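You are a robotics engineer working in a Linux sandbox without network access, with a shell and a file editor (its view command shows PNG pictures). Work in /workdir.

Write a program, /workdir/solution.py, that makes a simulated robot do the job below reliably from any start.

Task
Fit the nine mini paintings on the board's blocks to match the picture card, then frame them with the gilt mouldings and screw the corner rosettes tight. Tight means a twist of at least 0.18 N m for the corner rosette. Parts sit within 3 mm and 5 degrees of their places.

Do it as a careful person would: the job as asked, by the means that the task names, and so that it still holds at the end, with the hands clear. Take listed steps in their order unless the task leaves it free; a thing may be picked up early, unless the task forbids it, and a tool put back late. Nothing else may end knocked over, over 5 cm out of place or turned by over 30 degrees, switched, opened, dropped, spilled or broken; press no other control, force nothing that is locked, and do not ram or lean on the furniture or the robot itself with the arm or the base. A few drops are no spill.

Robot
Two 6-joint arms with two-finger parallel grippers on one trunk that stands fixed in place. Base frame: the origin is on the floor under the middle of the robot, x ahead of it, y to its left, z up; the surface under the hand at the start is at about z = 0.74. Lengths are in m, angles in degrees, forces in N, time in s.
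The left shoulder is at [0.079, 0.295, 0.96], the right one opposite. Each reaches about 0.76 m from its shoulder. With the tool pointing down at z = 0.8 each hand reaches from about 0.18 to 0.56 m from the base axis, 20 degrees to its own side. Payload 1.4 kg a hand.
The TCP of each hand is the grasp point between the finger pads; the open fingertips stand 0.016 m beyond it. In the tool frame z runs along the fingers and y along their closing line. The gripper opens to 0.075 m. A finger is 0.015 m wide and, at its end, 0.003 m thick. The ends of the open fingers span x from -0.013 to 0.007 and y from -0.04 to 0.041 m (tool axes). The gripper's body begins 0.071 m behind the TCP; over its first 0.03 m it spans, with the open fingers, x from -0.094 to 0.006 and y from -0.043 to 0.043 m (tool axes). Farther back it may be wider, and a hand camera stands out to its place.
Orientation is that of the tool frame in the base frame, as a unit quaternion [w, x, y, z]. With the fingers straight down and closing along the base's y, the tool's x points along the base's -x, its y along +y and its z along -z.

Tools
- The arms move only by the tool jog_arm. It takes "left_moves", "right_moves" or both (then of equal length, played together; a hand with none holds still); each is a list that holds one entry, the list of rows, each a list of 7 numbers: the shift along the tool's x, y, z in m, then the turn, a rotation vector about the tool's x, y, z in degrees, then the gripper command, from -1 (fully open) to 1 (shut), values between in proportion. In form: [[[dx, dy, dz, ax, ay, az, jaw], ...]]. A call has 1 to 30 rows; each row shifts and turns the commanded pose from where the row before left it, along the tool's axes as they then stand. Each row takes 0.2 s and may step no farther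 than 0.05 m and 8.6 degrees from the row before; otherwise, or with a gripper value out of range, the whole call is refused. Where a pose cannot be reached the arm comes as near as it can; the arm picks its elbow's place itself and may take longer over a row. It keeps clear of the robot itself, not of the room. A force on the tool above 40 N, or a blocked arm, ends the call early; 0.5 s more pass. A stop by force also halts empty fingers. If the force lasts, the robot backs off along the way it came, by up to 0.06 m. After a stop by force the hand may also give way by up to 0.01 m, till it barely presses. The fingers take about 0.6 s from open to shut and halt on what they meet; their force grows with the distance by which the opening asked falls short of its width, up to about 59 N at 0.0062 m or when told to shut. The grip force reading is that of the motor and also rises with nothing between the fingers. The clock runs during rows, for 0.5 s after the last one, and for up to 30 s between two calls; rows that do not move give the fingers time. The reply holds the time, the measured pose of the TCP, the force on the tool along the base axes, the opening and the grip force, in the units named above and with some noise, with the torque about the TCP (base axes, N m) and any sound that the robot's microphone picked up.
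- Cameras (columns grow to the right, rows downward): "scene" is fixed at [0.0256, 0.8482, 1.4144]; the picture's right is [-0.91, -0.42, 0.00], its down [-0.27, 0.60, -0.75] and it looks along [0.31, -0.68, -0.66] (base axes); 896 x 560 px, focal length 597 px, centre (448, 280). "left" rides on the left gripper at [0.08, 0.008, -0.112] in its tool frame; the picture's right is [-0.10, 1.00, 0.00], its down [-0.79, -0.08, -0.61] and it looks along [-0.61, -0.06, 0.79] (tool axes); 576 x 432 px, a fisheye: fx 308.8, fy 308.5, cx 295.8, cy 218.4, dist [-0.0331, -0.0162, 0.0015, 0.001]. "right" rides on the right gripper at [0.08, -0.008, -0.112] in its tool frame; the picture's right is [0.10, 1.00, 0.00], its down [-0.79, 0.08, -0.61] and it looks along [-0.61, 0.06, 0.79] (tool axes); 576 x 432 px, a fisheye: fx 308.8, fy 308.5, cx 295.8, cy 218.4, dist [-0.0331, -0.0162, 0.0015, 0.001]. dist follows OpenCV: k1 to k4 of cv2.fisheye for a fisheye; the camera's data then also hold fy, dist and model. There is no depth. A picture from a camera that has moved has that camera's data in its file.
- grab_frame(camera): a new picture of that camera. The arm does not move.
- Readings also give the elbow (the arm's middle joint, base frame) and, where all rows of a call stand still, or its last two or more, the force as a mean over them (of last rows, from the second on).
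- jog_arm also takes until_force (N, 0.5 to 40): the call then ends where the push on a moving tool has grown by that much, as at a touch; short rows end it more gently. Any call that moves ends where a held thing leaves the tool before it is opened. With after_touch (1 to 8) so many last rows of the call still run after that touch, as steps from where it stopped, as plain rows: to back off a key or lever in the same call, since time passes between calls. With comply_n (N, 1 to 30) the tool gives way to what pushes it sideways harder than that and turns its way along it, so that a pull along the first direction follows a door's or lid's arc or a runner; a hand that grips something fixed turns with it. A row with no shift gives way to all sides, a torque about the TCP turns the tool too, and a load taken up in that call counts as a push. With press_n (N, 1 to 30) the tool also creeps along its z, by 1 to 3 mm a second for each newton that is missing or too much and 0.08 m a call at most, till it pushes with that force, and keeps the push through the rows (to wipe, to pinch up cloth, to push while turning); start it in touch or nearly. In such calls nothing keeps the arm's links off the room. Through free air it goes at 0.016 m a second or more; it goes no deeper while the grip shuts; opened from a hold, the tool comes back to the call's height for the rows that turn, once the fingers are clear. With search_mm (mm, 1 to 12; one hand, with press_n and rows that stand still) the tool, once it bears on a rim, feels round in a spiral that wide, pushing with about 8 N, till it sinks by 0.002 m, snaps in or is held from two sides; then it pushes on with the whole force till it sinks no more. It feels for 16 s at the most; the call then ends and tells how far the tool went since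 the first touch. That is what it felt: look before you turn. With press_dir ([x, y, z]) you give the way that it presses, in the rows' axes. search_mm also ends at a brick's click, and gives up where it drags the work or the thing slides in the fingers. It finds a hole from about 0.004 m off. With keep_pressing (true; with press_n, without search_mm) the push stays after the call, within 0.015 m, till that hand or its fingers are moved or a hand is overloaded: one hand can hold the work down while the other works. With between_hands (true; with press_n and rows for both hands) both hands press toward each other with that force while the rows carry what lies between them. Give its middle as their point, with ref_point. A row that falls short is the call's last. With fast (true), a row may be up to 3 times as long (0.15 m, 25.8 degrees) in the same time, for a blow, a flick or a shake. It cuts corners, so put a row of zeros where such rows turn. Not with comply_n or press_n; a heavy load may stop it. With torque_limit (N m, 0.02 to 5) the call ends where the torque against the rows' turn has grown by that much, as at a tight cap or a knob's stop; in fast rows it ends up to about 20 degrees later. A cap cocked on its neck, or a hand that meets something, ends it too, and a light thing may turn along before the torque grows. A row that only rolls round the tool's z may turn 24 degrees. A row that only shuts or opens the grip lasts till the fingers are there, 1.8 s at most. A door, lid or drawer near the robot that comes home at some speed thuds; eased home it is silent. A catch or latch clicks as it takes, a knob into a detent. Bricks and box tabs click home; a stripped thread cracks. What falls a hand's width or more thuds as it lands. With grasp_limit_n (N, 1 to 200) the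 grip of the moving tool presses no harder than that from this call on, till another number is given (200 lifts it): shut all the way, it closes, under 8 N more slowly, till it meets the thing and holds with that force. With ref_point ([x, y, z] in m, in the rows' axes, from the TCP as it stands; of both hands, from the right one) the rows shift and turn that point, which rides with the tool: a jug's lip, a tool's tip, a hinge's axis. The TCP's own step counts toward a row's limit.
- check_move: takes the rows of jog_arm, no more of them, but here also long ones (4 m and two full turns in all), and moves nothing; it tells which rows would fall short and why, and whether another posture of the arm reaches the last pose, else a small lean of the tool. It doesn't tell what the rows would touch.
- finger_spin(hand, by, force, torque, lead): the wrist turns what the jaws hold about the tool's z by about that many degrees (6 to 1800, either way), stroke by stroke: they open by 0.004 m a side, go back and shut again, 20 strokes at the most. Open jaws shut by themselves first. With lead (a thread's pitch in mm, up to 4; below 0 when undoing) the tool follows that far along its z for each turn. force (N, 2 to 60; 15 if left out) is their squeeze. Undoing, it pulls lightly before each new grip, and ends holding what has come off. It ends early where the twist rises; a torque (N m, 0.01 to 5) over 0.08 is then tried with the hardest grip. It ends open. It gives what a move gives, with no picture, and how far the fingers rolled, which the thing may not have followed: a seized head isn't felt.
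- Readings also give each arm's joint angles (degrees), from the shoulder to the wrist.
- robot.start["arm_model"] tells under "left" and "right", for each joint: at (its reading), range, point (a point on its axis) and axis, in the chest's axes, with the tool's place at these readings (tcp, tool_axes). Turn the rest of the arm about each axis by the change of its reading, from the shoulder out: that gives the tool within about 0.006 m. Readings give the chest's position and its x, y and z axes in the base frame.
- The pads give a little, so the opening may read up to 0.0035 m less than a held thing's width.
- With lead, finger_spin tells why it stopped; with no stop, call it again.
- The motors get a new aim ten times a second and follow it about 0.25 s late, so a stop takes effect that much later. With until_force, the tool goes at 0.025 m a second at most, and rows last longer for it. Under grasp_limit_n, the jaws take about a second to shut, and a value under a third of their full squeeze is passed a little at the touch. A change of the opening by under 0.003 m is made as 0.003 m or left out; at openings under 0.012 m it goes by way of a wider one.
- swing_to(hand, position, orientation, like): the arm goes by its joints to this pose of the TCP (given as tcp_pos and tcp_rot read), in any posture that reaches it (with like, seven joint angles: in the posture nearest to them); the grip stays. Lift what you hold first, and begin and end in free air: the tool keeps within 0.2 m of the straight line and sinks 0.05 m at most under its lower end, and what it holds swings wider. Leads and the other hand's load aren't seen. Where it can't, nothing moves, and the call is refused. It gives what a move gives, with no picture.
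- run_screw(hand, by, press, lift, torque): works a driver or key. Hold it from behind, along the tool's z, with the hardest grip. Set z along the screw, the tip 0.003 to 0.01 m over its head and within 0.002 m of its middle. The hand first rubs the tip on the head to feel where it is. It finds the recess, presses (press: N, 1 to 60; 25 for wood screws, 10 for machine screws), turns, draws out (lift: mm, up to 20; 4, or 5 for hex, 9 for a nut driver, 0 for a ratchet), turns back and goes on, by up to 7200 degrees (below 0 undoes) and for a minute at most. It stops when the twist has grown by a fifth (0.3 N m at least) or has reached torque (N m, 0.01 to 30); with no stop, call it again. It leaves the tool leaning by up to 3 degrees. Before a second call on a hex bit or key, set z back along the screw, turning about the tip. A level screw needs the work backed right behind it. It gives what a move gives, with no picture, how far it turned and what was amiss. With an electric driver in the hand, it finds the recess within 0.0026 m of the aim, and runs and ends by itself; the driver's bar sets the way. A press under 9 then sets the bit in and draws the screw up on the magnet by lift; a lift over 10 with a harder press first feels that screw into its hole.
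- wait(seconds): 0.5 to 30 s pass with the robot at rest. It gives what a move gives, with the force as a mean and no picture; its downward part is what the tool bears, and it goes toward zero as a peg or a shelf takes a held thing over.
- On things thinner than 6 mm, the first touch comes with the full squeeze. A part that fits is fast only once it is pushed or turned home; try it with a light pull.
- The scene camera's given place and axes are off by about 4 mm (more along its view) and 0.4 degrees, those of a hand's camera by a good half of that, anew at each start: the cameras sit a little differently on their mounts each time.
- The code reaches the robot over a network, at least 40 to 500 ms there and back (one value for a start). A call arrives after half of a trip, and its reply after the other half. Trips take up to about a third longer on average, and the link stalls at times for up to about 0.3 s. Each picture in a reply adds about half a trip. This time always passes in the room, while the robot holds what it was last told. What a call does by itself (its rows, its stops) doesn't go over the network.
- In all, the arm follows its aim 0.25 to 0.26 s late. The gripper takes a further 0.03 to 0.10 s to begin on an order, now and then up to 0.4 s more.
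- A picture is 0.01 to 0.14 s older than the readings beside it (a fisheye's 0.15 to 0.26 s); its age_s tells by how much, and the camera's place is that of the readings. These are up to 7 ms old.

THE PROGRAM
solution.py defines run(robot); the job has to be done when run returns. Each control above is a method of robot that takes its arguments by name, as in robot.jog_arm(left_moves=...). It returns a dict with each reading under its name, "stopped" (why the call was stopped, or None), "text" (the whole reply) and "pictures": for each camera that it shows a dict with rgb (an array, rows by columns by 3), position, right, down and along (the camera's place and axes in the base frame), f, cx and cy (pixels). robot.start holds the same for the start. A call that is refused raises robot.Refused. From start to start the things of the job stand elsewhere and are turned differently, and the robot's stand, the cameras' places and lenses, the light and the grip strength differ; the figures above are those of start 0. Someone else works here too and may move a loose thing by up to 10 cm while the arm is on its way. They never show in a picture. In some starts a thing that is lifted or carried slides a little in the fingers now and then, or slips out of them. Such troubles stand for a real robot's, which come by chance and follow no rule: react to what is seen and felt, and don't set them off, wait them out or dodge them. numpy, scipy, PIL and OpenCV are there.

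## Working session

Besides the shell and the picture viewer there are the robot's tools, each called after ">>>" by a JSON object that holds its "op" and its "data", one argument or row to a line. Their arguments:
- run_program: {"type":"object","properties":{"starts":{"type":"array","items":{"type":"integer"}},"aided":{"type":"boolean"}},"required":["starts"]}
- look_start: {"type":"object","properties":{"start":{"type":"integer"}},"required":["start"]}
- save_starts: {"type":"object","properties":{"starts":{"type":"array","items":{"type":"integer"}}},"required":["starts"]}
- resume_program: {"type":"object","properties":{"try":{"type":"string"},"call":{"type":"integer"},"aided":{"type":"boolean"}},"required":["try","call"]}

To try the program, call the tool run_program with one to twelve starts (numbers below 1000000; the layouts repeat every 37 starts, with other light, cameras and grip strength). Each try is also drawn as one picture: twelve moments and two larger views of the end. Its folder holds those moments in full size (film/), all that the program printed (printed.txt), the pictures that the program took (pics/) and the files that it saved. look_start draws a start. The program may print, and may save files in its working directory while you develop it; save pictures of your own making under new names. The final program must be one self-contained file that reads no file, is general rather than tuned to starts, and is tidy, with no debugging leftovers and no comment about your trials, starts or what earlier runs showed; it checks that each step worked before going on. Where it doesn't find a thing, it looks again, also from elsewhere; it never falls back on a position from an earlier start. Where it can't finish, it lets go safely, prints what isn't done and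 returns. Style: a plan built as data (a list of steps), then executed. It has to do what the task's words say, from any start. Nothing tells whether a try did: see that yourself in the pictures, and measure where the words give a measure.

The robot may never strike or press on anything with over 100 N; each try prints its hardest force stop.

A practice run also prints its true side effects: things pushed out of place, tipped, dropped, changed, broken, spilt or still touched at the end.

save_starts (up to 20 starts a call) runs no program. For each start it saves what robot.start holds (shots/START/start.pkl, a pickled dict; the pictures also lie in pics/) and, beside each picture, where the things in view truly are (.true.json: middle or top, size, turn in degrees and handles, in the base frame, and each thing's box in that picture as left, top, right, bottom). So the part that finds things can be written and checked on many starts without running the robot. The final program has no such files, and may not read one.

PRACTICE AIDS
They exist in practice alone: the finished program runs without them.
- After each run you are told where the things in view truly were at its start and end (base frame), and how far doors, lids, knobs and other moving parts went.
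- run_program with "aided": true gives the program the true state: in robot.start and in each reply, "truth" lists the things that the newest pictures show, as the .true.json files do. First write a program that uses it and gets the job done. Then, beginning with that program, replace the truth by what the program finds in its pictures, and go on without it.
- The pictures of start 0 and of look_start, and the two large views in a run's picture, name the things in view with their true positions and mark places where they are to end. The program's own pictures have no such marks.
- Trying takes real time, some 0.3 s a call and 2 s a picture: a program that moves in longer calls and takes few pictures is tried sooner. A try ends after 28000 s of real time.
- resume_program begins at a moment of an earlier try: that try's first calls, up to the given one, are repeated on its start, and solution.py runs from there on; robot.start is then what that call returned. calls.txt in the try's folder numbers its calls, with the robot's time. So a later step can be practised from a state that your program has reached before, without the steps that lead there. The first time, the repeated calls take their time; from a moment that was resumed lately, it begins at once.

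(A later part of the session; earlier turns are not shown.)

```bash
cd /workdir; cat src/g_room.py src/i_plan.py
```

```text
# --------------------------------------------------------------------------- grasps and ways

HOVER, CLOSE, WIDE, FINGER_END = 0.045, 4 * MM, 12 * MM, 0.025
HEADINGS = turn(Z, np.arange(0, 360, 15) * DEG)
STROKE = 180 * DEG


@dataclass
class Hop:
    """One carry of a part: by which arm and grasp, from where to where, and whether that is its goal."""
    effort: float
    part: Part
    arm: Arm
    grasp: np.ndarray
    source: np.ndarray
    target: np.ndarray
    final: bool


def raised(pose, height):
    return shift(z=max(0, height - pose[2, 3])) @ pose


class Room:
    """The free space over the table, as if one part were not there."""

    def __init__(self, scene, arms, without=None):
        self.scene, self.arms = scene, arms
        relief = scene.relief(without)
        self.charts = {margin: widened(relief, margin) for margin in (0, CLOSE, WIDE)}

    def meets(self, points, margin):
        """Whether each set of points comes within a margin of something on the table."""
        heights = at(self.charts[margin], points)
        return ((heights > 0) & (TABLE + heights + margin > points[..., 2])).any(-1)

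    def hand_efforts(self, arm, hands, cloud, spare=2 * MM):
        """How awkward hand poses are: infinitely, where they are blocked or lack that much reach to spare."""
        efforts = np.full(hands.shape[:-2], np.inf)
        usable = arm.reaches(hands, spare) & arm.reaches(shift(z=HOVER) @ hands, spare - 4 * MM)
        hands = hands[usable]
        points = apply(hands, cloud)
        strain = np.interp(arm.solve(hands)[1], (0, 0.012, 0.02, 0.03), (3, 1.6, 0.5, 0)) + 0.4 * ~arm.reaches(hands, 15 * MM)
        blocked = self.meets(points[:, cloud[:, 2] > FINGER_END], 0) | arm.meets_body(hands, cloud)
        efforts[usable] = np.where(blocked, np.inf, 4 * self.meets(points, 0) + 1.5 * self.meets(points, CLOSE) + strain)
        return efforts

    def efforts(self, kind, poses, fingers=True, spare=2 * MM):
        """The effort of each grasp, by each arm, on a part at each pose; the fingers' ends may be left out."""
        cloud = hand_cloud(kind.width + 4 * MM)
        cloud = cloud if fingers else cloud[cloud[:, 2] > FINGER_END]
        efforts = np.stack([self.hand_efforts(arm, poses[:, None] @ kind.grasps, cloud, spare) for arm in self.arms], 1)
        return efforts + ((kind.grips[2] - 10) / 50) ** 2

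    def fitting(self, kind, pose, spare=8 * MM):
        """The poses in which a part fits a place, and the efforts of putting it there."""
        _, offset, tilt = kind.grips
        poses = pose @ (HEADINGS if kind is ROSETTE else turn(Z, np.zeros(1)))
        efforts = self.efforts(kind, poses, False, spare) + ((tilt - 10) / 25) ** 2
        if kind is ROSETTE:
            efforts = np.mean([np.roll(efforts, step, 0) for step in range(round(STROKE / DEG / 15) + 1)], 0)
        suitable = (offset == kind.offsets[0]) & (abs(tilt) <= kind.most_tilt)
        return poses, np.where(suitable, efforts, np.inf)

    def spots(self, part, near, random, keep_clear=0):
        """Free spots on the table where a part can be laid down, and the efforts of doing so."""
        x, y, yaw = random.uniform((0.2, -0.6, 0), (0.65, 0.6, 2 * np.pi), (4000, 3)).T
        poses = upright(x, y, TABLE, yaw)
        taken = self.charts[WIDE] + widened(self.scene.off_table + keep_clear, WIDE) + (GRID_X < 0.19)
        poses = poses[~at(taken, apply(poses, part.shape[0].hull)).any(-1)][:500]
        return poses, self.efforts(part.kind, poses) + norm(place_of(poses) - place_of(near), axis=1)[:, None, None]

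    def next_hop(self, part, goals, spots, noise):
        """The first carry on the easiest way to a goal, which may lead over spots and both arms."""
        sources = levelled(part.pose) @ (HEADINGS if part.kind is ROSETTE else turn(Z, np.zeros(1)))
        taking = self.efforts(part.kind, sources)
        taking += noise(taking.shape)
        targets, laying = (np.concatenate(pair) for pair in zip(goals, spots))
        final = np.arange(len(targets)) < len(goals[0])
        onward = laying + np.where(final, 0, np.inf)[:, None, None]
        for _ in range(3):
            to_go = np.where(final, 0, 1.5 + (laying + onward.min(0)).min((1, 2)))
            onward = laying + to_go[:, None, None]
        totals = taking.min(0) + onward.min(0)
        arm, grasp = np.unravel_index(totals.argmin(), totals.shape)
        target = onward[:, arm, grasp].argmin()
        return Hop(totals.min(), part, self.arms[arm], part.kind.grasps[grasp], sources[taking[:, arm, grasp].argmin()],
                   targets[target], final[target])

    def way(self, arm, goal):
        """Joint angles along a free way to a hand pose."""
        cloud = hand_cloud(max(arm.gap, arm.opening))
        if arm.held:
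            cloud = np.vstack([cloud, apply(arm.load, arm.held.shape[0].hull)])
        ways = [[goal]]
        for height in min(arm.hand[2, 3], goal[2, 3]) + np.array([0.03, 0.07, 0.12, 0.2, 0.28]):
            ways += [[raised(arm.hand, height), *hub, raised(goal, height), goal]
                     for hub in ([], [stance(0.38, 0.25 * arm.side, height, 0, 10)])]
        troubles = []
        for waypoints in ways:
            joints = arm.route(waypoints, stride=0.02)
            hands = arm.hand_at(joints)
            points = apply(hands, cloud)
            cramped = ((joints < JOINT_LOW) | (joints > JOINT_HIGH)).any(1) | (joints[:, 2] < 28 * DEG)
            troubles.append((self.meets(points, WIDE) + 3 * cramped + 10 * (self.meets(points, 0) | arm.meets_body(hands, cloud))).sum())
            if not troubles[-1]:
                break
        path = np.vstack([arm.joints, arm.route(ways[np.argmin(troubles)])])
        return np.vstack([path[1:-1], path[-2] + np.outer((0.5, 0.8, 0.94, 1), path[-1] - path[-2])])

    def viewpoints(self, arm, target):
        """The free hand poses from which a place can be seen."""
        heading, tilt, height = np.array(list(product(range(-180, 180, 15), (-10, 5, 20, 35), (0.09, 0.14, 0.22)))).T
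        hands = stance(*place_of(target)[:2], TABLE, heading, tilt) @ shift(0.02, 0, height)
        cloud = hand_cloud(FULLY_OPEN)
        return hands[arm.reaches(hands, 0.01) & ~self.meets(apply(hands, cloud), WIDE) & ~arm.meets_body(hands, cloud)]

    def view_efforts(self, view, hands, part):
        """How poorly a fitted part and the paintings would show with a view's hand in these poses."""
        x, y, z = place_of(inv(part.pose) @ hands @ view.arm.mount()).T
        off = (x, abs(y) - 0.11, z - 0.22, 0.05 * (y < 0)) if part.kind is MOULDING else (np.hypot(x, y) - 0.1, z - 0.2)
        paintings = place_of(self.scene.board @ PAINTING_PLACES)
        overhead = (part.kind is MOULDING) & (abs(y) < 0.3 * z)
        return (10 * norm(off, axis=0) + 100 * overhead - 4 * view.shows(part.hull, hands).mean(1)
                - 1.5 * view.shows(paintings, hands).mean(1) + 0.15 * norm(view.arm.solve(hands)[0] - view.arm.joints, axis=1))

    def outlooks(self, arm, target, count):
        """Hand poses that show a place from postures as different as can be."""
        hands = self.viewpoints(arm, target)
        if not len(hands):
            return hands
        postures = arm.solve(hands)[0] * (1, 1, 0.6, 1, 2, 0.5)
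        chosen = [postures[:, 5].argmax()]
        while len(chosen) < count:
            chosen.append(norm(postures[:, None] - postures[chosen], axis=2).min(1).argmax())
        return hands[sorted(chosen, key=lambda index: postures[index, 5])]

    def framing_effort(self, board, spare):
        """The effort of fitting the frame with the board at this pose, with some reach to spare."""
        return sum(self.fitting(kind, board @ place, spare)[1].min()
                   for kind, places in ((ROSETTE, ROSETTE_PLACES), (MOULDING, MOULDING_PLACES)) for place in places)

    def working_pose(self):
        """The pose of the board in front of the robot at which the hands can best work on it."""
        boards = upright(*np.array(list(product(np.arange(0.35, 0.425, 0.01), (-0.02, 0, 0.02)))).T, TABLE, 0)
        efforts = [sum(self.framing_effort(shift(x) @ board, 0.02) for x in (-8 * MM, 8 * MM)) for board in boards]
        efforts += 3 * at(self.scene.off_table, apply(boards, BOARD[0].hull * 0.85)).mean(1)
        if np.isinf(efforts.min()):
            raise Setback("no place for the board is within reach")
        return boards[efforts.argmin()]
# ----------------------------------------------------------------------------------------- plan

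MOST_FAILURES = 8


@dataclass(eq=False)
class Step:
    """A step of the plan. Steps of one stage may be taken in any order; a step that comes undone is taken again.
    The job ends when a vital step has failed too often."""
    stage: int
    name: str
    action: object
    is_done: object
    vital: bool = True
    failures: int = 0


def make_plan(job):
    scene = job.scene

    def each(stage, name, places, action, is_done, vital=True):
        return [Step(stage, f"{name} {number}", partial(action, place), partial(is_done, place), vital)
                for number, place in enumerate(places, 1)]

    def check(place):
        job.check(scene.part_at(place))

    def has(quality):
        return lambda place: getattr(scene.part_at(place), quality, False)

    return [Step(0, "read the card and find the parts", job.survey, lambda: scene.parts),
            Step(1, "find lost parts", job.find_lost, lambda: all(part.pose is not None for part in scene.parts)),
            Step(2, "clear the board", job.clear_board, lambda: not scene.strays()),
            Step(3, "bring the board within reach", job.pull_board, job.board_suits),
            *each(4, "fit painting", PAINTING_PLACES, job.fit_painting, scene.part_at),
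            *each(5, "lay moulding", MOULDING_PLACES, job.lay_moulding, scene.part_at),
            *each(6, "start rosette", ROSETTE_PLACES, job.start_rosette, scene.part_at),
            *each(7, "check moulding", MOULDING_PLACES, check, has("checked"), vital=False),
            *each(8, "tighten rosette", ROSETTE_PLACES, job.tighten, has("tight")),
            Step(9, "slide the board back", job.return_board, job.board_is_back, vital=False),
            *each(10, "check painting", PAINTING_PLACES, check, has("checked"), vital=False),
            *each(10, "check rosette", ROSETTE_PLACES, check, has("checked"), vital=False)]


def next_step(plan):
    """Of the earliest stage's steps that are still to do, the one that has failed least; or None."""
    for _, steps in groupby(plan, key=lambda step: step.stage):
        waiting = [step for step in steps if (step.vital or step.failures < MOST_FAILURES / 2) and not step.is_done()]
        if waiting:
            return min(waiting, key=lambda step: step.failures)
    return None


def attempt(job, name, action):
    """Returns whether an action went through."""
    try:
        action()
        return True
    except (Setback, job.robot.Refused) as setback:
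        print(f"{name}: {setback}")
        return False


def execute(job, plan):
    while (step := next_step(plan)) and step.failures < MOST_FAILURES:
        job.doubt = 0.5 * step.failures
        if not attempt(job, step.name, step.action) and not any(attempt(job, "recover", job.recover) for _ in range(5)):
            break
        step.failures += not step.is_done()


def run(robot):
    job = Job(robot)
    plan = make_plan(job)
    execute(job, plan)
    for arm in job.arms:
        attempt(job, "clear the hands", partial(job.park, arm))
    undone = [step.name for step in plan if not (job.scene.parts and step.is_done())]
    print("Not done: " + "; ".join(undone) if undone else "Done.")
```

```bash
cd /workdir; sed -n 1,270p src/h_job.py
```

```text
# ------------------------------------------------------------------------------------------ job

# Hand poses of the left arm (x, y, z, heading, tilt); the right arm mirrors them.
SURVEY = [(0.42, 0.50, 0.98, 90, 0), (0.44, 0.32, 0.98, 90, 0), (0.42, 0.40, 0.98, 0, 25), (0.30, 0.40, 0.98, 0, 0),
          (0.44, 0.28, 0.98, -90, 0), (0.40, 0.10, 0.98, 0, 20), (0.36, 0.10, 1.0, 0, 45), (0.48, 0.12, 0.98, 0, 45)]
PARKED = (0.2, 0.47, 0.98, 45, 0)
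MOST_STROKES = 18
LOWEST_GRIP = 0.0315  # of the fingertips on a rosette, in the board's frame: any lower, they sweep the mouldings out
TWIST_RISE, TIGHT = 0.15, 0.38  # N m; TIGHT leaves room for the error of the reading


def mirrored(arm, x, y, z, heading, tilt):
    return stance(x, y * arm.side, z, heading * arm.side, tilt)


class Job:
    """The robot's skills for this job."""

    def __init__(self, robot):
        self.robot, self.scene = robot, Scene()
        self.arms = [Arm(robot, "left"), Arm(robot, "right")]
        self.first_views = [View(arm, robot.start["pictures"][arm.name]) for arm in self.arms]
        self.random, self.doubt = np.random.default_rng(0), 0.0

    def room(self, without=None):
        return Room(self.scene, self.arms, without)

    def choose(self, efforts, otherwise):
        """The index of the least effort; the more often a step has failed, the more chance has a say."""
        if not np.isfinite(efforts).any():
            raise Setback(otherwise)
        return np.unravel_index((efforts + self.doubt * self.random.random(np.shape(efforts))).argmin(), np.shape(efforts))

    # ---- moving and looking

    def park(self, arm):
        if norm(place_of(arm.hand) - place_of(mirrored(arm, *PARKED))) > 0.04:
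            arm.follow(self.room().way(arm, mirrored(arm, *PARKED)))

    def travel(self, arm, goal):
        self.park(self.arms[arm is self.arms[0]])
        arm.follow(self.room().way(arm, goal), rest=2)

    def look(self, arm):
        if arm.joints[2] < STEADY_ELBOW + 20 * DEG:
            arm.pause(1)
        picture = self.robot.grab_frame(camera=arm.name)["pictures"][arm.name]
        arm.read_camera(picture)
        return View(arm, picture)

    def look_from(self, arm, hand):
        self.travel(arm, hand)
        return self.look(arm)

    def look_at(self, part):
        """Looks at a fitted part from where it shows well, and measures the board."""
        room, choices, efforts = self.room(), [], []
        for view in self.first_views:
            hands = room.viewpoints(view.arm, part.pose)
            if len(hands):
                choices += [(view.arm, hand) for hand in hands]
                efforts += list(room.view_efforts(view, hands, part))
        arm, hand = choices[self.choose(efforts, "there is nowhere to look from")[0]]
        arm.opening = FULLY_OPEN
        view = self.look_from(arm, hand)
        self.see_board(view)
        return view

    def nearest_arm(self, pose):
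        return self.arms[int(pose[1, 3] < 0)]

    def get_to_know(self, arm):
        """Looks over an arm's side of the table and calibrates the arm. Returns its views and the board's pose."""
        arm.opening = FULLY_OPEN
        views = [self.look_from(arm, mirrored(arm, *pose)) for pose in SURVEY]
        arm.fingertips = find_fingertips(views)
        board, sightings = search_bare_board(views)
        board, _ = calibrate(arm, sightings, board)
        board_views = [self.look_from(arm, hand) for hand in self.room().outlooks(arm, board, 7)]
        for _ in range(2):
            board, agreeing = recalibrate(arm, views + board_views, board)
        if agreeing < 7:
            raise Setback(f"the views of the {arm.name} hand do not agree")
        return views, board

    def survey(self):
        """Calibrates the arms, reads the card and finds the parts."""
        scene = self.scene
        views, boards = zip(*(self.get_to_know(arm) for arm in self.arms))
        scene.board = boards[1]
        if miss(*boards)[0] < 0.025:
            scene.board = boards[0] @ motion(step_of(inv(boards[0]) @ boards[1]) / 2)
            for arm, board in zip(self.arms, boards):
                arm.frame = scene.board @ inv(board) @ arm.frame
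        scene.board_home = scene.board
        self.read_card([view for some in views for view in some[-2:]][::-1])
        views = views[0] + views[1]
        scene.set_table(views)
        scene.parts = scene.paintings + [Part(kind, shape) for kind, shape in [(MOULDING, MOULDING_SHAPE), (ROSETTE, ROSETTE_SHAPE)] * 4]
        scene.search_parts(views, scene.parts)

    def read_card(self, views):
        card = next((card for card in (sight_card(view, search_card(view)) for view in views) if card is not None), None)
        if card is None:
            raise Setback("the card is not in sight")
        self.scene.set_card(card)
        arm = self.nearest_arm(card)
        for aside in (0, 0.07, -0.07):
            if len(read_artworks(views, card)) < len(CELLS):
                views.append(self.look_from(arm, stance(min(card[0, 3] - 0.2, 0.5), card[1, 3] + aside, 1.03, 0, 45)))
        arts = read_artworks(views, card)
        if len(arts) < len(CELLS):
            raise Setback("the card's picture is not seen whole")
        self.scene.paintings = [Part(PAINTING, painting_shape(art)) for art in arts]

    def find(self, part):
        """Looks for a part around where it was last, and then all over the table."""
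        tour = [(arm, mirrored(arm, *pose)) for arm in self.arms[::1 if part.kind is PAINTING else -1] for pose in SURVEY]
        for near in (self.scene.board, part.last_known):
            if near is not None:
                arm = self.nearest_arm(near)
                tour = [(arm, hand) for hand in self.room().outlooks(arm, near, 3)] + tour
        for arm, hand in tour:
            arm.opening = FULLY_OPEN
            self.scene.review(self.look_from(arm, hand))
            if part.pose is not None:
                return
        raise Setback(f"a {part.kind.name} is not to be found")

    def see_board(self, view, within=np.inf):
        """Measures the board in a view; it has to lie within some distance of where it was."""
        before = self.scene.board
        if not (self.scene.sight_board(view) or self.scene.search_board(view)):
            raise Setback("the board is not where it was")
        if miss(self.scene.board, before)[0] > within:
            raise Setback("the board has been moved")

    # ---- carrying

    def lower(self, arm, hand, within):
        """Lowers the hand gently to a pose. Returns whether it came near enough in height."""
        for extra in (0, 3 * MM):
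            arm.go(shift(z=-extra) @ hand, stride=5 * MM, rest=2, free=False)
            if miss(arm.hand, hand)[1] < within:
                return True
        return False

    def grasp(self, arm, hand, width, locate):
        """Goes down into a grasp and shuts the hand; on the way, locate(view) tells the grasp's pose anew."""
        arm.opening = width + 0.014
        hand = locate(self.look_from(arm, shift(z=HOVER) @ hand))
        arm.go(shift(z=0.02) @ hand, stride=0.015)
        arm.settle(shift(z=0.02) @ hand, 1.5 * MM)
        hand = locate(self.look(arm))
        arm.settle(shift(z=0.02) @ hand, 1.5 * MM)
        if not self.lower(arm, hand, 4 * MM):
            raise Setback("the fingers met something")
        arm.settle(hand, 1.2 * MM)
        arm.grip(0)
        if abs(arm.gap - width + 1 * MM) > 2.5 * MM:
            raise Setback("the fingers did not close on the part")

    def see_part(self, view, part):
        """Measures a loose part anew, and searches the view for it if it has been moved."""
        guess = part.pose
        flat = guess[2, 3] < TABLE + 6 * MM and lean_of(guess) < 3 * DEG
        found = self.scene.sight(view, part, levelled(guess) if flat else guess, 7 * MM, 3 * MM, (1 if flat else 3) * DEG)
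        if found:
            part.pose = levelled(found.pose) if flat else found.pose
        else:
            part.lose()
            self.scene.review(view)
        if part.pose is not None and part.kind is ROSETTE:
            part.pose = part.pose @ turn(Z, yaw_of(guess) - yaw_of(part.pose))
        if part.pose is None or miss(part.pose, guess)[0] > 0.02 or miss(part.pose, guess)[2] > 12 * DEG:
            raise Setback(f"the {part.kind.name} is not where it was")

    def take(self, hop):
        arm, part, width = hop.arm, hop.part, hop.part.kind.width

        def locate(view):
            self.see_part(view, part)
            hand, room = part.pose @ hop.grasp, self.room(part)
            if not arm.reaches(hand, -3 * MM):
                raise Setback(f"the {part.kind.name} lies out of this grasp's reach")
            arm.opening = width + next((play for play in (0.014, 0.009)
                                        if not room.meets(apply(hand, hand_cloud(width + play + 2 * MM)), 0)), 0.006)
            return hand

        part.pose = part.pose @ turn(Z, yaw_of(hop.source) - yaw_of(part.pose))
        self.grasp(arm, hop.source @ hop.grasp, width, locate)
        arm.held, arm.load = part, inv(arm.hand) @ part.pose
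        part.lose()
        arm.go(shift(z=HOVER) @ arm.hand, stride=0.015, rest=2)
        self.see_load(self.look(arm))

    def see_load(self, view):
        """Measures how the part sits in the hand. Returns whether the picture shows that."""
        arm, part = view.arm, view.arm.held
        if arm.gap < part.kind.width - 5 * MM:
            raise Setback(f"the {part.kind.name} has slipped from the fingers")
        shape = GEM if part.kind is ROSETTE and self.scene.over_board(view.hand) else part.shape
        found = fit_held(view, shape, arm.load, 1.5 * MM, 3 * DEG if shape is part.shape and part.kind is not MOULDING else 1 * DEG)
        if found.support < 0.85 and shape is not GEM:
            moved = fit_held(view, shape, arm.load, 6 * MM, 12 * DEG)
            moved = fit_held(view, shape, inv(view.hand) @ moved.pose, 1.5 * MM, 3 * DEG)
            found = moved if moved.support > max(0.85, found.support + 0.1) else found
        seen = found.support > (0.8 if part.kind is MOULDING else 0.65)
        if seen:
            arm.load = inv(view.hand) @ found.pose
        return seen

    def let_go(self, arm, aside=np.eye(4)):
        """Opens the fingers a little and lifts the hand off the part, with some shift aside."""
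        part = arm.held
        part.pose, arm.held = arm.hand @ arm.load, None
        arm.go(arm.hand, free=False)
        arm.grip(part.kind.width + 7 * MM)
        arm.go(aside @ shift(z=0.015) @ arm.hand, stride=5 * MM, rest=0, free=False)
        arm.go(shift(z=HOVER - 0.01) @ arm.hand, stride=0.015, rest=2)

    def lay_down(self, arm, spot):
        self.see_load(self.look_from(arm, shift(z=HOVER) @ spot @ inv(arm.load)))
        hand = spot @ inv(arm.load)
        arm.go(shift(z=0.015) @ hand, stride=0.015)
        if not self.lower(arm, shift(z=-2 * MM) @ hand, 7 * MM):
            raise Setback("the spot on the table is not free")
        self.let_go(arm)

    def fetch(self, parts, goals_in):
        """Takes the part that is easiest to bring to a goal, changing grasp or hand on the table if need be.
        Returns the last hop, with the part in hand."""
        for _ in range(5):
            if all(part.pose is None for part in parts):
                self.find(parts[0])
            hops = []
            for part in parts:
                if part.pose is not None:
                    room = self.room(part)
                    hops.append(room.next_hop(part, goals_in(room), room.spots(part, part.pose, self.random),
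                                              lambda shape: self.doubt * self.random.random(shape)))
            hop = min(hops, key=lambda hop: hop.effort)
            if np.isinf(hop.effort):
                raise Setback(f"no grasp leads the {hop.part.kind.name} to its place")
            self.take(hop)
            if hop.final:
                return hop
            self.lay_down(hop.arm, hop.target)
        raise Setback("the part does not get nearer to its place")

    def withdraw(self, arm):
        """Lifts a hand into free air, or, where the robot's body is in the way, up and away from that."""
        try:
            arm.go(raised(arm.hand, TABLE + 0.07), stride=0.015, free=False)
        except Setback:
            arm.go(shift(0.05, 0, 0.04) @ arm.hand, stride=0.1, free=False)
        arm.reset_aim()

    def recover(self):
        """Brings the hands into free air and empties them."""
        for arm in self.arms:
            arm.pause(0.5)
            if arm.held and arm.gap < arm.held.kind.width - 5 * MM:
                arm.held.lose(arm.hand @ arm.load)
                arm.held = None
            if not arm.held and arm.opening < arm.gap - 2 * MM:
                arm.grip(arm.gap + 6 * MM)
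            self.withdraw(arm)
            if arm.held:
                self.see_load(self.look(arm))
```

```bash
cd /workdir; sed -n 270,530p src/h_job.py; cat dev/runner.py dev/build.py
```

```text
                self.see_load(self.look(arm))
                spots, _ = self.room().spots(arm.held, arm.hand, self.random)
                hands = spots @ inv(arm.load)
                efforts = self.room().hand_efforts(arm, hands, hand_cloud(arm.gap + 6 * MM))
                efforts += norm(arm.solve(hands)[0] - arm.joints, axis=1) / 2
                if np.isinf(efforts.min()):
                    raise Setback(f"there is no spot for the {arm.held.kind.name}")
                self.lay_down(arm, spots[efforts.argmin()])

    def find_lost(self):
        self.find(next(part for part in self.scene.loose() if part.pose is None))

    def put_aside(self, part, keep_clear=0):
        near = part.pose
        hop = self.fetch([part], lambda room: room.spots(part, near, self.random, keep_clear))
        self.lay_down(hop.arm, hop.target)

    def clear_board(self):
        """Takes a stray part off the board, unless it proves to sit in its place."""
        part = self.scene.strays()[0]
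        part.place = self.scene.place_near(part)
        if part.place is None or not self.is_home(part):
            part.place = None
            self.put_aside(part)

    # ---- the board

    def board_suits(self):
        scene = self.scene
        return scene.is_complete() or np.isfinite(self.room().framing_effort(scene.board, 0.01 if scene.fitted() else 0.022))

    def board_is_back(self):
        aside, _, angle = miss(self.scene.board, self.scene.board_home)
        return aside < 0.025 and angle < 12 * DEG

    def return_board(self):
        self.scene.doubt_all()
        self.slide_board(self.scene.board_home)

    def pull_board(self):
        """Slides the board within reach, after clearing its way."""
        scene = self.scene
        goal = self.room().working_pose()
        path = widened(paint(blank(), apply(np.array([scene.board, goal]), BOARD[0].hull).reshape(-1, 3), 1), 8 * MM)
        for part in scene.loose():
            if part.pose is not None and at(path, part.hull).any():
                self.put_aside(part, widened(path, 0.015))
        self.slide_board(goal)

    def slide_board(self, goal):
        """Slides the board by its middle, with the fingers closing along the way if they can."""
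        scene = self.scene
        handle = MIDDLE_PAINTING if scene.part_at(PAINTING_PLACES[4]) else MIDDLE_BLOCK
        efforts = self.room().efforts(handle, scene.board[None], fingers=False)[0]
        efforts += abs((scene.board @ handle.grasps)[:, :3, X] @ unit(place_of(goal) - place_of(scene.board)))
        efforts += self.room().efforts(handle, goal[None], fingers=False)[0]
        index, grasp = self.choose(efforts, "the board is out of reach")
        arm, grasp = self.arms[index], handle.grasps[grasp]

        def locate(view):
            self.see_board(view, 0.02)
            return levelled(scene.board) @ grasp

        self.grasp(arm, scene.board @ grasp, handle.width, locate)
        grasp, goal = inv(scene.board) @ arm.hand, shift(z=scene.board[2, 3] - TABLE) @ goal
        try:
            arm.go(shift(z=-5 * MM) @ arm.hand, shift(z=-5 * MM) @ goal @ grasp, stride=8 * MM, rest=2, free=False)
            arm.go(shift(z=-3 * MM) @ goal @ inv(arm.hand @ inv(grasp)) @ goal @ grasp, stride=8 * MM, rest=2, free=False)
            arm.go(arm.hand, free=False)
        finally:
            scene.set_board(levelled(arm.hand @ inv(grasp)))
        arm.grip(handle.width + 8 * MM)
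        arm.go(shift(z=HOVER + 0.02) @ arm.hand, stride=0.01, rest=2)
        self.see_board(self.look(arm))
        if miss(scene.board, goal)[0] > 0.012:
            raise Setback("the board did not come along")

    # ---- fitting

    def bring(self, parts, place):
        """Brings one of these parts over its place. Returns the arm and the place, turned as the part will be."""
        hop = self.fetch(parts, lambda room: room.fitting(parts[0].kind, self.scene.board @ place))
        place = place @ turn(Z, np.round(yaw_of(inv(self.scene.board @ place) @ hop.target) / (15 * DEG)) * 15 * DEG)
        self.travel(hop.arm, raised(self.scene.board @ place, TABLE + 0.055) @ inv(hop.arm.load))
        self.see_work(hop.arm)
        return hop.arm, place

    def see_work(self, arm):
        """Measures the held part and the board in one picture. Returns the part's pose in the board's frame."""
        view, load = self.look(arm), arm.load
        self.see_load(view)
        self.see_board(view, 0.03)
        if lean_of(inv(load) @ arm.load) > 10 * DEG:
            raise Setback(f"the {arm.held.kind.name} has swung in the fingers")
        return inv(self.scene.board) @ view.hand @ arm.load

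    def hand_for(self, arm, pose):
        """The hand's pose that puts the held part at a pose in the board's frame."""
        return self.scene.board @ pose @ inv(arm.load)

    def align(self, arm, pose, within):
        """Holds the part at a pose over the board, going by sight."""
        for _ in range(3):
            arm.go(self.hand_for(arm, pose), stride=0.01)
            arm.settle(self.hand_for(arm, pose), within)
            aside, above, angle = miss(self.see_work(arm), pose)
            if aside < 1.5 * within and abs(above) < 2.5 * MM and angle < 1.5 * DEG:
                return

    def steer(self, arm, pose, arrived, tries, firm=(1, 1, 0)):
        """Slides the held part toward a pose by sight. The aim leads it ever more against friction where it is
        firm (1), gives way where it is soft (-1), and hunts about if that does not do. Returns whether it has arrived."""
        lead, firm, seen = np.zeros(3), np.array(firm), inv(self.scene.board) @ arm.hand @ arm.load
        for count in range(tries):
            error = place_of(inv(pose) @ seen)
            lead = np.clip(np.where(firm < 0, error, lead - firm * error * (count > 0)), -7 * MM, 7 * MM)
            hunt = self.random.normal(0, 1.2 * MM, 3) * abs(firm) * (count > 2)
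            arm.go(self.hand_for(arm, pose @ shift(*lead + hunt)), stride=4 * MM, rest=2, free=False)
            seen = self.see_work(arm)
            if arrived(seen):
                return True
        return False

    def leave_fitted(self, arm, place, aside=np.eye(4)):
        """Lets go of a part and makes sure that it sits in its place."""
        part = arm.held
        self.let_go(arm, aside)
        part.place, part.pose = place, self.scene.board @ place
        view = self.look(arm)
        if not self.scene.sight_board(view) or part.kind is MOULDING or not self.scene.sits(view, part):
            self.check(part)

    def fit_painting(self, place):
        arm, _ = self.bring([part for part, its in zip(self.scene.paintings, PAINTING_PLACES) if its is place], place)
        for _ in range(3):
            self.align(arm, shift(z=0.012) @ place, 0.8 * MM)
            if self.steer(arm, place, lambda seen: miss(seen, place)[1] < 3 * MM, 6):
                return self.leave_fitted(arm, place)
        raise Setback("the painting does not go onto its block")

    def lay_moulding(self, place):
        """Lowers a moulding beside its studs and slides it in: its mitres guide it."""
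        def is_in(seen):
            return (inv(place) @ seen)[1, 3] < 0.8 * MM

        arm, _ = self.bring(self.scene.loose(MOULDING), place)
        beside = place @ shift(0, 0.011)
        self.align(arm, shift(z=0.032) @ beside, 1.5 * MM)
        self.align(arm, shift(z=5 * MM) @ beside, 1 * MM)
        for height, firm in ((2 * MM, (-1, 1, 0.5)), (-3 * MM, (-1, 1, 0))):
            if not self.steer(arm, place @ shift(0, -1 * MM, height), is_in, 8, firm):
                raise Setback("the moulding does not go between its studs")
        self.leave_fitted(arm, place, shift(*(self.scene.board @ place)[:3, Y] * -1.5 * MM))

    def start_rosette(self, place):
        """Sets a rosette on a stud and turns it until a light pull shows that its thread has caught."""
        self.scene.doubt_all()
        arm, top = self.bring(self.scene.loose(ROSETTE), place)
        for _ in range(4):
            self.align(arm, shift(z=5 * MM) @ top, 0.6 * MM)
            if self.steer(arm, shift(z=-5.5 * MM) @ top, lambda seen: miss(seen, top)[1] < SUNK, 6):
                turned = top @ turn(Z, np.linspace(0, -STROKE, 25))
                arm.go(*self.hand_for(arm, shift(z=-6 * MM) @ turned), rest=2, free=False)
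                pressed = arm.hand
                arm.go(shift(z=3.5 * MM) @ pressed, stride=2 * MM, rest=2, free=False)
                if miss(arm.hand, pressed)[1] < 2 * MM:
                    return self.leave_fitted(arm, place)
            arm.go(shift(z=6 * MM) @ arm.hand)
        raise Setback("the rosette's thread does not catch")

    def resists(self, arm):
        """Turns the gripped rosette on in small steps. Returns whether the twist shows it to be tight."""
        centre = shift(*place_of(arm.hand))
        for count, hand in enumerate(centre @ turn(Z, np.arange(-2, -21, -2) * DEG) @ inv(centre) @ arm.hand):
            arm.go(hand, rest=3, free=False)
            if arm.torque[Z] > TIGHT or count > 3 and arm.torque[Z] < TWIST_RISE:
                break
        return arm.torque[Z] > TIGHT

    def stroke(self, arm, hands, gently):
        """Grips a started rosette and turns it along these hand poses. Returns whether it resists."""
        arm.go(hands[0], stride=6 * MM, rest=2)
        arm.settle(hands[0], (3 * MM, 3 * MM, 1.2 * MM), 6)
        arm.grip(0)
        if abs(arm.gap - ROSETTE.width + 1.5 * MM) > 2.5 * MM:
            raise Setback("the fingers did not close on the rosette")
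        if miss(arm.hand, hands[0])[1] < -2 * MM:
            return False
        if not gently:
            with suppress(Setback):
                arm.go(*hands[1:], free=False, torque_limit=TWIST_RISE)
                return False
        return self.resists(arm)

    def tighten(self, place):
        """Screws a started rosette down, stroke by stroke, until it has resisted in two grips running."""
        scene, part = self.scene, self.scene.part_at(place)
        scene.doubt_all()
        heading, index, grasp = self.choose(self.room(part).fitting(ROSETTE, scene.board @ place)[1], "the rosette is out of reach")
        arm, over, resisted = self.arms[index], shift(z=0.012), False
        grasps = HEADINGS[heading] @ turn(Z, np.linspace(0, -STROKE, 25)) @ ROSETTE.grasps[grasp]
        arm.opening = ROSETTE.width + 0.012
        self.travel(arm, over @ scene.board @ place @ shift(z=0.01) @ grasps[0])
        for _ in range(MOST_STROKES):
            view = self.look(arm)
            self.see_board(view, 0.02)
            if not scene.sits(view, part):
                self.check(part)
                raise Setback("the rosette is not where the hand expects it")
            hands = levelled(scene.board @ raised(inv(scene.board) @ part.pose, LOWEST_GRIP - ROSETTE.depth)) @ grasps
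            resists = self.stroke(arm, hands, gently=resisted)
            arm.go(arm.hand, free=False)
            arm.grip(ROSETTE.width + 0.012)
            if resists and resisted:
                part.tight = True
                return arm.go(shift(z=HOVER) @ arm.hand, stride=0.01, free=False)
            arm.go(over @ arm.hand, over @ hands[0], rest=2)
            resisted = resists
        raise Setback("the rosette does not get tight")

    # ---- checking

    def nudge(self, part):
        """Pushes a moulding home from outside with the shut fingers."""
        scene, outside, inside = self.scene, part.place @ shift(0, 0.03), part.place @ shift(0, 0.014)
        index, grasp = self.choose(self.room().efforts(NUDGE, (scene.board @ outside)[None])[0], "the moulding is out of reach")
        arm, grasp = self.arms[index], NUDGE.grasps[grasp]
        arm.opening = 0
        self.see_board(self.look_from(arm, shift(z=HOVER) @ scene.board @ outside @ grasp), 0.02)
        start = scene.board @ outside @ grasp
        if not self.lower(arm, start, 4 * MM):
            raise Setback("the fingers met something")
        arm.go(scene.board @ inside @ grasp, stride=3 * MM, rest=2, free=False)
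        arm.go(start, shift(z=HOVER) @ start, stride=0.01, free=False)

    def is_home(self, part):
        """Looks, if need be from several sides, whether a part sits in its place; nudges a moulding that has crept out."""
        for count in range(4):
            view = self.look_at(part)
            if part.kind is not MOULDING and self.scene.sits(view, part):
                return True
            if part.kind is MOULDING and (gaps := self.scene.gaps(view, part)) is not None:
                if gaps.max() > (1.3 + 0.3 * count) * MM:
                    self.nudge(part)
                    continue
                if gaps.min() > -2 * MM:
                    return True
            self.doubt += 1
        return False

    def check(self, part):
        """A part that does not sit in its place counts as loose again, unless rosettes hold it."""
        part.checked = self.is_home(part)
        if not part.checked:
            if part.kind is not MOULDING or not self.scene.rosettes_on(part):
                part.lose()
            raise Setback(f"the {part.kind.name} does not sit in its place")
"""dev wrapper: traces skills, logs calls, writes checkpoints. Used as: solution.py = source + 'from runner import wrap; run=wrap(globals())'"""
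import pickle,time,os,json,traceback,functools,sys
import numpy as np
np.set_printoptions(precision=1,suppress=True,linewidth=220)
class Stop(Exception): pass
class Rec:
    def __init__(s,robot,n=0):
        s.robot=robot;s.start=robot.start;s.Refused=robot.Refused;s.n=n;s.clock=0;s.f=open('calls.pkl','wb');s.pics=0;s.truth=robot.start.get('truth');s.last=robot.start
    def __getattr__(s,name):
        if name.startswith('__'): raise AttributeError(name)
        def f(**k):
            s.n+=1;r=getattr(s.robot,name)(**k);rr={a:b for a,b in r.items() if a!='pictures'};s.clock=r.get('clock',s.clock)
            if name=='grab_frame': s.pics+=1
            else: s.last=r
            if 'truth' in r: s.truth=r['truth']
            pickle.dump((s.n,name,k,rr),s.f);s.f.flush()
            if r.get('stopped') or any('sound' in a or 'reach' in a for a in r) or name in('finger_spin',): s.log('  !',name,r['text'].replace('\n',' | ')[:700] if name=='finger_spin' else [(a,r[a]) for a in r if a=='stopped' or 'sound' in a or 'reach' in a])
            return r
        return f
def wrap_run(G,resume=None,patch=None):
    def run(robot):
        np=G['np'];inv=np.linalg.inv;MM=.001;DEG=np.pi/180;out=open('trace.txt','w');t0=time.time();depth=[0]
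        R=Rec(robot)
        def log(*a): print('%4d %6.1f'%(R.n,R.clock),' '*depth[0],*a,file=out,flush=True)
        R.log=log;G['log']=log
        fmt=G['fmt']=lambda T:np.round(G['step_of'](T)/([MM]*3+[DEG]*3),1)
        def desc(T): return '(%.3f %.3f %.3f h%.0f t%.0f)'%(*T[:3,3],G['yaw_of'](T)/DEG,np.degrees(np.arcsin(T[2,0]))*1)
        def hook(cls,name,after=None,before=None):
            o=getattr(cls,name)
            def f(*a,**k):
                if before: log(name,*before(*a,**k));depth[0]+=1
                try: r=o(*a,**k)
                finally:
                    if before: depth[0]-=1
                if after: log(name,*after(r,*a,**k))
                return r
            setattr(cls,name,f)
        Job,Scene,Arm,View=G['Job'],G['Scene'],G['Arm'],G['View']
        ofit=G['fit_within'];last=[None]
        def fit(*a,**k): last[0]=ofit(*a,**k);return last[0]
        G['fit_within']=fit;q=lambda:'n%d s%.2f'%(last[0].count,last[0].support)
        os.makedirs('views',exist_ok=True);olook=Job.look
        def look(s,a):
            v=olook(s,a);v.n=R.n
            pickle.dump(dict(arm=a.name,joints=a.joints,gap=a.gap,cal=a.calibration,frame=a.frame,mount=a.given_mount,load=a.load if a.held else None,held=s.scene.parts.index(a.held) if a.held else None,board=s.scene.board,
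                parts=[(p.pose,p.place) for p in s.scene.parts],lens={k:x for k,x in v.lens.items() if k!='rgb'},png=G['cv2'].imencode('.png',v.lens['rgb'])[1]),open('views/%d.pkl'%R.n,'wb'))
            return v
        Job.look=look
        hook(Job,'take',before=lambda s,h:(h.arm.name,h.part.kind.name,s.scene.parts.index(h.part),'from',desc(h.source@h.grasp),'to',desc(h.target@h.grasp),'final' if h.final else 'stage','e%.1f'%h.effort))
        hook(Job,'lower',after=lambda r,s,a,h,w:(fmt(inv(h)@a.hand),r));hook(Job,'grasp',after=lambda r,s,a,h,w,l:('gap',a.gap))
        LL=[];osl=Job.see_load
        def see_load(s,v):
            r=osl(s,v);LL[:]=[fmt(v.arm.load)[[0,2]],'p%.1f'%(np.arctan2(v.arm.load[0,2],v.arm.load[2,2])/DEG),q().split()[1]] if r else ['-']
            if sys._getframe(1).f_code.co_name!='see_work': log('see_load',*LL)
            return r
        Job.see_load=see_load
        hook(Job,'see_work',after=lambda r,s,a:(fmt(inv(min(G['PAINTING_PLACES'] if a.held.kind.name=='painting' else G['MOULDING_PLACES'] if a.held.kind.name=='moulding' else G['ROSETTE_PLACES'],key=lambda p:np.linalg.norm((p-r)[:2,3])))@r),'B',fmt(s.scene.board)[[0,1,5]],q(),'F',a.force,'L',*LL))
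        hook(Job,'steer',before=lambda *a,**k:())
        hook(Job,'lay_down',before=lambda s,a,T:(desc(T),))
        hook(Job,'find',before=lambda s,p:(p.kind.name,))
        hook(Job,'slide_board',before=lambda s,g:(desc(s.scene.board),desc(g)),after=lambda r,s,g:(desc(s.scene.board),))
        hook(Job,'get_to_know',after=lambda r,s,a:(a.name,desc(r[1]),a.fingertips is not None,a.calibration/([DEG]*6+[MM]*3+[DEG]*2+[MM]*3+[DEG]*3)))
        hook(Job,'survey',after=lambda r,s:([None if p.pose is None else desc(p.pose) for p in s.scene.parts],))
        hook(Job,'nudge',before=lambda s,p:());hook(Job,'stroke',after=lambda r,s,a,h,gently:(r,'z%.1f'%((inv(s.scene.board)@a.hand)[2,3]/MM),'turned %.0f'%((G['yaw_of'](inv(a.hand)@h[0])/DEG+30)%360-30),'T',a.torque[2],'F',a.force,'gap',a.gap))
        hook(Job,'look_at',after=lambda r,s,p:(r.arm.name,desc(r.hand),'eye',fmt(inv(p.pose)@r.camera)[:3].round(),q()))
        hook(Scene,'gaps',after=lambda r,s,v,p:(None if r is None else r/MM,q()))
        hook(Scene,'sits',after=lambda r,s,v,p:(r,fmt(inv(s.board@p.place)@last[0].pose),q(),'B',fmt(s.board)[[0,1,2,5]]))
        osight=Scene.sight
        def sight(s,v,p,g,*a,**k):
            r=osight(s,v,p,g,*a,**k)
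            if sys._getframe(1).f_code.co_name not in('<listcomp>','identify','see_load','sits'): log(' sight',p.kind.name,*(('OK',fmt(inv(g)@r.pose),'n%d s%.2f'%(r.count,r.support)) if r else ('FAIL',fmt(inv(g)@last[0].pose),q())))
            return r
        Scene.sight=sight
        if resume: R.start=pickle.load(open('/workdir/shots/0/start.pkl','rb'))
        job=Job(R)
        if resume:
            ck=pickle.load(open(resume(robot) if callable(resume) else resume,'rb'));R.n=ck['n'];restore(G,job,ck)
        if resume: dump(G,job,R.n)
        oatt=G['attempt'];bad=[];LIMIT=G.setdefault('LIMIT',[10])
        def attempt(j,name,action):
            if j.scene.parts and not any(a.held for a in j.arms): dump(G,j,R.n)
            if len(bad)>LIMIT[0] and name not in('recover','clear the hands'): raise Stop()
            log('=====',name,'real %.0f cpu %.0f'%(time.time()-t0,time.process_time()))
            def act():
                try: action()
                except (G['Setback'],R.Refused) as e: log('SETBACK',repr(e));bad.append(e);depth[0]=0;raise
            return oatt(j,name,act)
        G['attempt']=attempt;G['Job']=lambda r:job;G['JobClass']=Job
        try:
            if patch: patch(G,job,R)
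            G['plain_run'](R)
        except Stop: log('STOPPED');print('dev stop')
        except Exception: log(traceback.format_exc());print(traceback.format_exc()[-900:])
        log('END real %.0f cpu %.0f pics %d'%(time.time()-t0,time.process_time(),R.pics))
    return run
def places(G): return G['PAINTING_PLACES']+G['MOULDING_PLACES']+G['ROSETTE_PLACES']
def dump(G,j,n):
    S=j.scene;P=places(G);os.makedirs('ck',exist_ok=True)
    if not os.path.exists('ck/maps.npz'): np.savez_compressed('ck/maps.npz',off_table=S.off_table,card_relief=S.card_relief)
    pickle.dump(dict(n=n,maps=os.path.abspath('ck/maps.npz'),arms=[{k:v for k,v in a.__dict__.items() if k not in('robot','picture')} for a in j.arms],
        scene={k:v for k,v in S.__dict__.items() if k not in('parts','paintings','off_table','card_relief')},
        parts=[dict({k:v for k,v in p.__dict__.items() if k not in('kind','shape','pattern','place')},kind=p.kind.name,art=p.shape[0].colour,place=next((i for i,x in enumerate(P) if x is p.place),None)) for p in S.parts]),open('ck/%d.pkl'%n,'wb'))
def restore(G,j,ck):
    S=j.scene;P=places(G);S.__dict__.update(ck['scene']);S.__dict__.update(np.load(ck['maps']));S.parts=[]
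    for a,d in zip(j.arms,ck['arms']): a.__dict__.update(d)
    for d in ck['parts']:
        d=dict(d);k=d.pop('kind').upper();art=d.pop('art');pl=d.pop('place')
        p=G['Part'](G[k],G['painting_shape'](art) if k=='PAINTING' else G[k+'_SHAPE']);p.__dict__.update(d);p.place=None if pl is None else P[pl];S.parts.append(p)
    S.paintings=S.parts[:9]
    if S.board_home is None: S.board_home=G['upright'](.50,.03,.74,.3)
"""build.py [dev [resume_ck] [patch_module]]"""
import sys;sys.path.insert(0,'/workdir/dev')
from lab import source
s=source();a=sys.argv[1:]
if a:
    ck=a[1] if len(a)>1 and a[1]!='-' else None;pm=a[2] if len(a)>2 else None
    s+=f"\n\nimport sys;sys.path.insert(0,'/workdir/dev')\nimport runner\nplain_run=run\n"+(f"from {pm} import patch\n" if pm else "patch=None\n")+f"run=runner.wrap_run(globals(),{ck!r},patch)\n"
open('/workdir/solution.py','w').write(s);compile(s,'s','exec');print(len(s.splitlines()),'lines')
```

```bash
cd /workdir; cat dev/tr.sh; grep -n "take\|see_load\|=====\|grasp" runs/026_start9/trace.txt | cut -c1-170 | head -30; sed -n 8,30p runs/026_start9/trace.txt | cut -c1-190; cat dev/rv.py
```

```text
#!/bin/bash
# tr.sh RUN FROM TO : compact trace
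awk -v a=${2:-0} -v b=${3:-99999} '$1>=a && $1<=b' /workdir/runs/$1/trace.txt | sed -E 's/^ *([0-9]+) +[0-9.]+ /\1/; s/ +/ /g; s/\[ /[/g; s/ \]/]/g; s/ real [0-9]+ cpu [0-9]+//' | cut -c1-${4:-150}
1: 625    0.0  ===== start rosette 1 real 0 cpu 1
2: 625    0.0  take right rosette 12 from (0.550 -0.463 0.742 h-0 t30) to (0.411 0.148 0.743 h61 t30) stage e3.1
6: 636  824.9   grasp gap 0.0304
7: 638  826.6   see_load [-2. -2.] p28.3 s0.92
9: 640  831.2   see_load [-2.  -1.9] p27.8 s0.92
11: 646  839.4  take left rosette 12 from (0.410 0.148 0.745 h61 t10) to (0.508 0.099 0.777 h46 t10) final e0.0
15: 654  853.9   grasp gap 0.0304
16: 656  855.7   see_load [-0.2 -1.9] p10.3 s0.94
27: 682  890.6  ===== start rosette 2 real 132 cpu 11
28: 682  890.6  take right rosette 10 from (0.360 -0.460 0.742 h0 t10) to (0.279 0.092 0.778 h136 t10) final e0.0
32: 692  906.3   grasp gap 0.0308
33: 694  907.9   see_load [-1.6 -2.6] p10.0 s0.98
41: 718  941.3  ===== start rosette 3 real 204 cpu 18
42: 718  941.3  take right rosette 16 from (0.465 -0.429 0.742 h0 t10) to (0.281 -0.137 0.775 h106 t10) final e0.0
46: 731  957.8   grasp gap 0.0308
47: 733  959.5   see_load [-2.5 -2.5] p10.9 s0.98
88: 830 1062.2  ===== recover real 461 cpu 44
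89: 837 1068.2  see_load [-1.6 -1.5] p8.8 s1.00
91: 839 1071.0   see_load [-2.  -1.5] p9.0 s1.00
93: 845 1079.2  ===== start rosette 4 real 480 cpu 45
94: 845 1079.2  take right rosette 16 from (0.363 -0.266 0.743 h68 t10) to (0.511 -0.135 0.775 h106 t10) final e0.0
98: 857 1092.1   grasp gap 0.0297
99: 859 1093.7   see_load [-1.4 -3. ] p9.7 s0.96
136: 965 1216.8  ===== recover real 785 cpu 69
137: 973 1224.1  see_load [-0.5 -1. ] p7.9 s1.00
139: 975 1226.4   see_load [-0.8 -0.9] p7.9 s0.66
141: 981 1235.1  ===== start rosette 3 real 808 cpu 69
142: 981 1235.1  take right rosette 16 from (0.521 -0.196 0.744 h66 t10) to (0.287 -0.147 0.777 h108 t10) final e0.0
147: 988 1243.6  ===== recover real 816 cpu 70
148: 994 1249.8  ===== start rosette 4 real 820 cpu 70
 638  826.6  lay_down (0.410 0.147 0.740 h61 t0)
 640  831.2   see_load [-2.  -1.9] p27.8 s0.92
 642  834.5   lower [ 2.8  0.2  3.3  0.  -0.1  0.1] True
 646  839.4  take left rosette 12 from (0.410 0.148 0.745 h61 t10) to (0.508 0.099 0.777 h46 t10) final e0.0
 649  848.2    sight rosette OK [-1.2  1.2 -3.3 -0.   0.3 -0. ] n60 s0.94
 652  850.6    sight rosette OK [-0.1 -0.  -0.5  0.2  0.1 -0. ] n61 s0.95
 653  852.8   lower [ 0.1 -1.1  0.2 -0.2 -0.  -0. ] True
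 654  853.9   grasp gap 0.0304
 656  855.7   see_load [-0.2 -1.9] p10.3 s0.94
 658  858.1  see_work [ 0.7  1.8 19.6  0.5  0.7 45.2] B [396.4 -21.    1.1] n185 s0.85 F [-1.5  0.6  0.3] L [ 0.2 -1.9] p10.2 s1.00
 663  863.0  see_work [-0.6  0.5  2.8 -0.7 -1.  44.9] B [396.  -21.2   1.1] n200 s0.81 F [ 1.5 -1.2 -0.2] L [ 0.2 -1.9] p10.1 s1.00
 663  863.0  steer
 665  865.7   see_work [ 0.4 -1.  -1.1 -0.2 -0.2 44.8] B [396.  -20.9   1.1] n209 s0.83 F [-1.8  0.5  0.7] L [ 0.2 -1.9] p9.9 s1.00
 667  868.2   see_work [ 0.4 -1.  -1.2 -0.2 -0.4 44.9] B [396.1 -21.    1.1] n201 s0.81 F [-1.2  0.8  2.2] L [ 0.2 -1.9] p9.8 s1.00
 669  870.2   see_work [ 0.3 -0.9 -1.2 -0.1 -0.3 44.6] B [396.4 -21.    1.1] n205 s0.82 F [-1.2 -0.1  2.1] L [ 0.2 -1.9] p9.7 s1.00
 671  872.5   see_work [ 0.3 -0.9 -1.2 -0.6 -0.5 44.5] B [397.1 -20.3   1.2] n206 s0.81 F [ 2.1 -1.2 -0.4] L [ 0.3 -1.9] p9.7 s1.00
 673  874.9   see_work [-0.3 -0.1 -1.1 -0.4 -0.5 44.9] B [396.2 -20.3   1.1] n198 s0.79 F [-1.  -0.1  2. ] L [ 0.3 -1.9] p9.6 s1.00
 675  877.3   see_work [ 1.7  1.1 -2.8  0.4 -0.2 44.6] B [395.9 -21.4   1.2] n187 s0.83 F [-0.7  0.9  0.9] L [-0.3 -2. ] p9.5 s1.00
 682  890.6  sits True [ 0.1 -0.5 -1.4  0.   0.  -0. ] n32 s1.00 B [397.1 -19.6 740.9   1.4]
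 682  890.6  ===== start rosette 2 real 132 cpu 11
 682  890.6  take right rosette 10 from (0.360 -0.460 0.742 h0 t10) to (0.279 0.092 0.778 h136 t10) final e0.0
 685  898.9    sight rosette OK [-0.5  0.1 -0.1  0.   0.1 -0. ] n64 s1.00
 688  901.2    sight rosette OK [ 0.3 -0.1  1.1  0.2  0.1  0. ] n64 s1.00
"""replay helpers for traced runs"""
import sys; sys.path.insert(0,'/workdir/dev')
from lab import *
load(globals())
import runner
START=pickle.load(open('/workdir/shots/0/start.pkl','rb'))
class Rb: start=START
def calls(d):
    f=open(f'/workdir/runs/{d}/calls.pkl','rb');o=[]
    while True:
        try: o.append(pickle.load(f))
        except EOFError: return o
def fmt(T): return np.round(step_of(T)/([MM]*3+[DEG]*3),1)
def job_at(d,n):
    import os
    ks=sorted(int(f[:-4]) for f in os.listdir(f'/workdir/runs/{d}/ck') if f.endswith('pkl'));k=max([x for x in ks if x<=n] or ks[:1])
    j=Job(Rb);runner.restore(globals(),j,pickle.load(open(f'/workdir/runs/{d}/ck/{k}.pkl','rb')));return j
def view_at(d,n,j=None):
    j=j or job_at(d,n);r=pickle.load(open(f'/workdir/runs/{d}/views/{n}.pkl','rb'));a=j.arms[r['arm']=='right']
    a.joints,a.gap,a.calibration,a.frame,a.given_mount,a.load=r['joints'],r['gap'],r['cal'],r['frame'],r['mount'],r['load']
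    if 'slack' in r: a.slack=r['slack']
    P=runner.places(globals());j.scene.board=r['board']
    for p,(T,pl) in zip(j.scene.parts,r['parts']): p.pose=T;p.place=None if pl is None else next(x for x in P if np.allclose(x,pl))
    a.held=None if r['held'] is None else j.scene.parts[r['held']]
    return j,View(a,dict(r['lens'],rgb=cv2.imdecode(r['png'],1)))
def overlay(v,items=(),S=2,clear=None,crop=None):
    im=cv2.resize(v.lens['rgb'],None,fx=S,fy=S,interpolation=cv2.INTER_CUBIC)
    cs,_=cv2.findContours(cv2.resize(v.clear if clear is None else clear,None,fx=S,fy=S),cv2.RETR_LIST,cv2.CHAIN_APPROX_NONE);cv2.drawContours(im,cs,-1,(255,0,255),1)
    for sh,T in items:
        P=visible_edges(sh,apply(inv(T),place_of(v.camera)))[0]
        for u in (v.pixels(apply(T,P))+.5)*S-.5: cv2.circle(im,tuple(np.round(u*16).astype(int)),12,(0,255,0),-1,cv2.LINE_AA,4)
    if crop is not None:
        c=np.round(v.pixels(np.array(crop[0]))*S).astype(int);h=int(crop[1]*S);im=cv2.copyMakeBorder(im,h,h,h,h,0);c=np.clip(c,0,[int(576*S),int(432*S)]);im=im[c[1]:c[1]+2*h,c[0]:c[0]+2*h]
    return im
def show(d,ns,cols=2,S=1.3,crop=None):
    ims=[]
    for n in ns:
        j,v=view_at(d,n);it=[(BOARD+j.scene.shape_of(j.scene.fitted()),j.scene.board)]+[(p.shape,p.pose) for p in j.scene.loose() if p.pose is not None]
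        if v.arm.held: it.append((v.arm.held.shape,v.hand@v.arm.load))
        im=overlay(v,it,S,crop=crop and (place_of(v.hand),crop));cv2.putText(im,str(n),(5,20),0,.7,(255,255,0),2);ims.append(im)
    sheet(ims,'/workdir/tmp/a.png',cols)
def probe_im(v,shape,T,clear,S=3,win=2.5):
    p=Probes(v,shape,T,clear,8);off,st=p.nearest(win);P,O,_=visible_edges(shape,apply(inv(T),place_of(v.camera)));U=v.pixels(apply(T,P))
    im=cv2.resize(v.lens['rgb'],None,fx=S,fy=S,interpolation=cv2.INTER_CUBIC)
    for u,o,s,ok in zip(U,off,st,p.usable):
        if ok: cv2.circle(im,tuple(np.round(((u+.5)*S-.5)*16).astype(int)),16,(0,255,0) if abs(o)<1 and s>.4 else (255,0,0) if s<=.4 else (0,255,255) if o>0 else (255,0,255),-1,cv2.LINE_AA,4)
    U=U[p.usable];lo=np.maximum((U.min(0)-15)*S,0).astype(int);hi=((U.max(0)+15)*S).astype(int);return im[lo[1]:hi[1],lo[0]:hi[0]]
if __name__=='__main__':
    a=sys.argv;show(a[1],[int(x) for x in a[2].split(',')],int(a[3]) if len(a)>3 else 2,float(a[4]) if len(a)>4 else 1.3,int(a[5]) if len(a)>5 else None)
```

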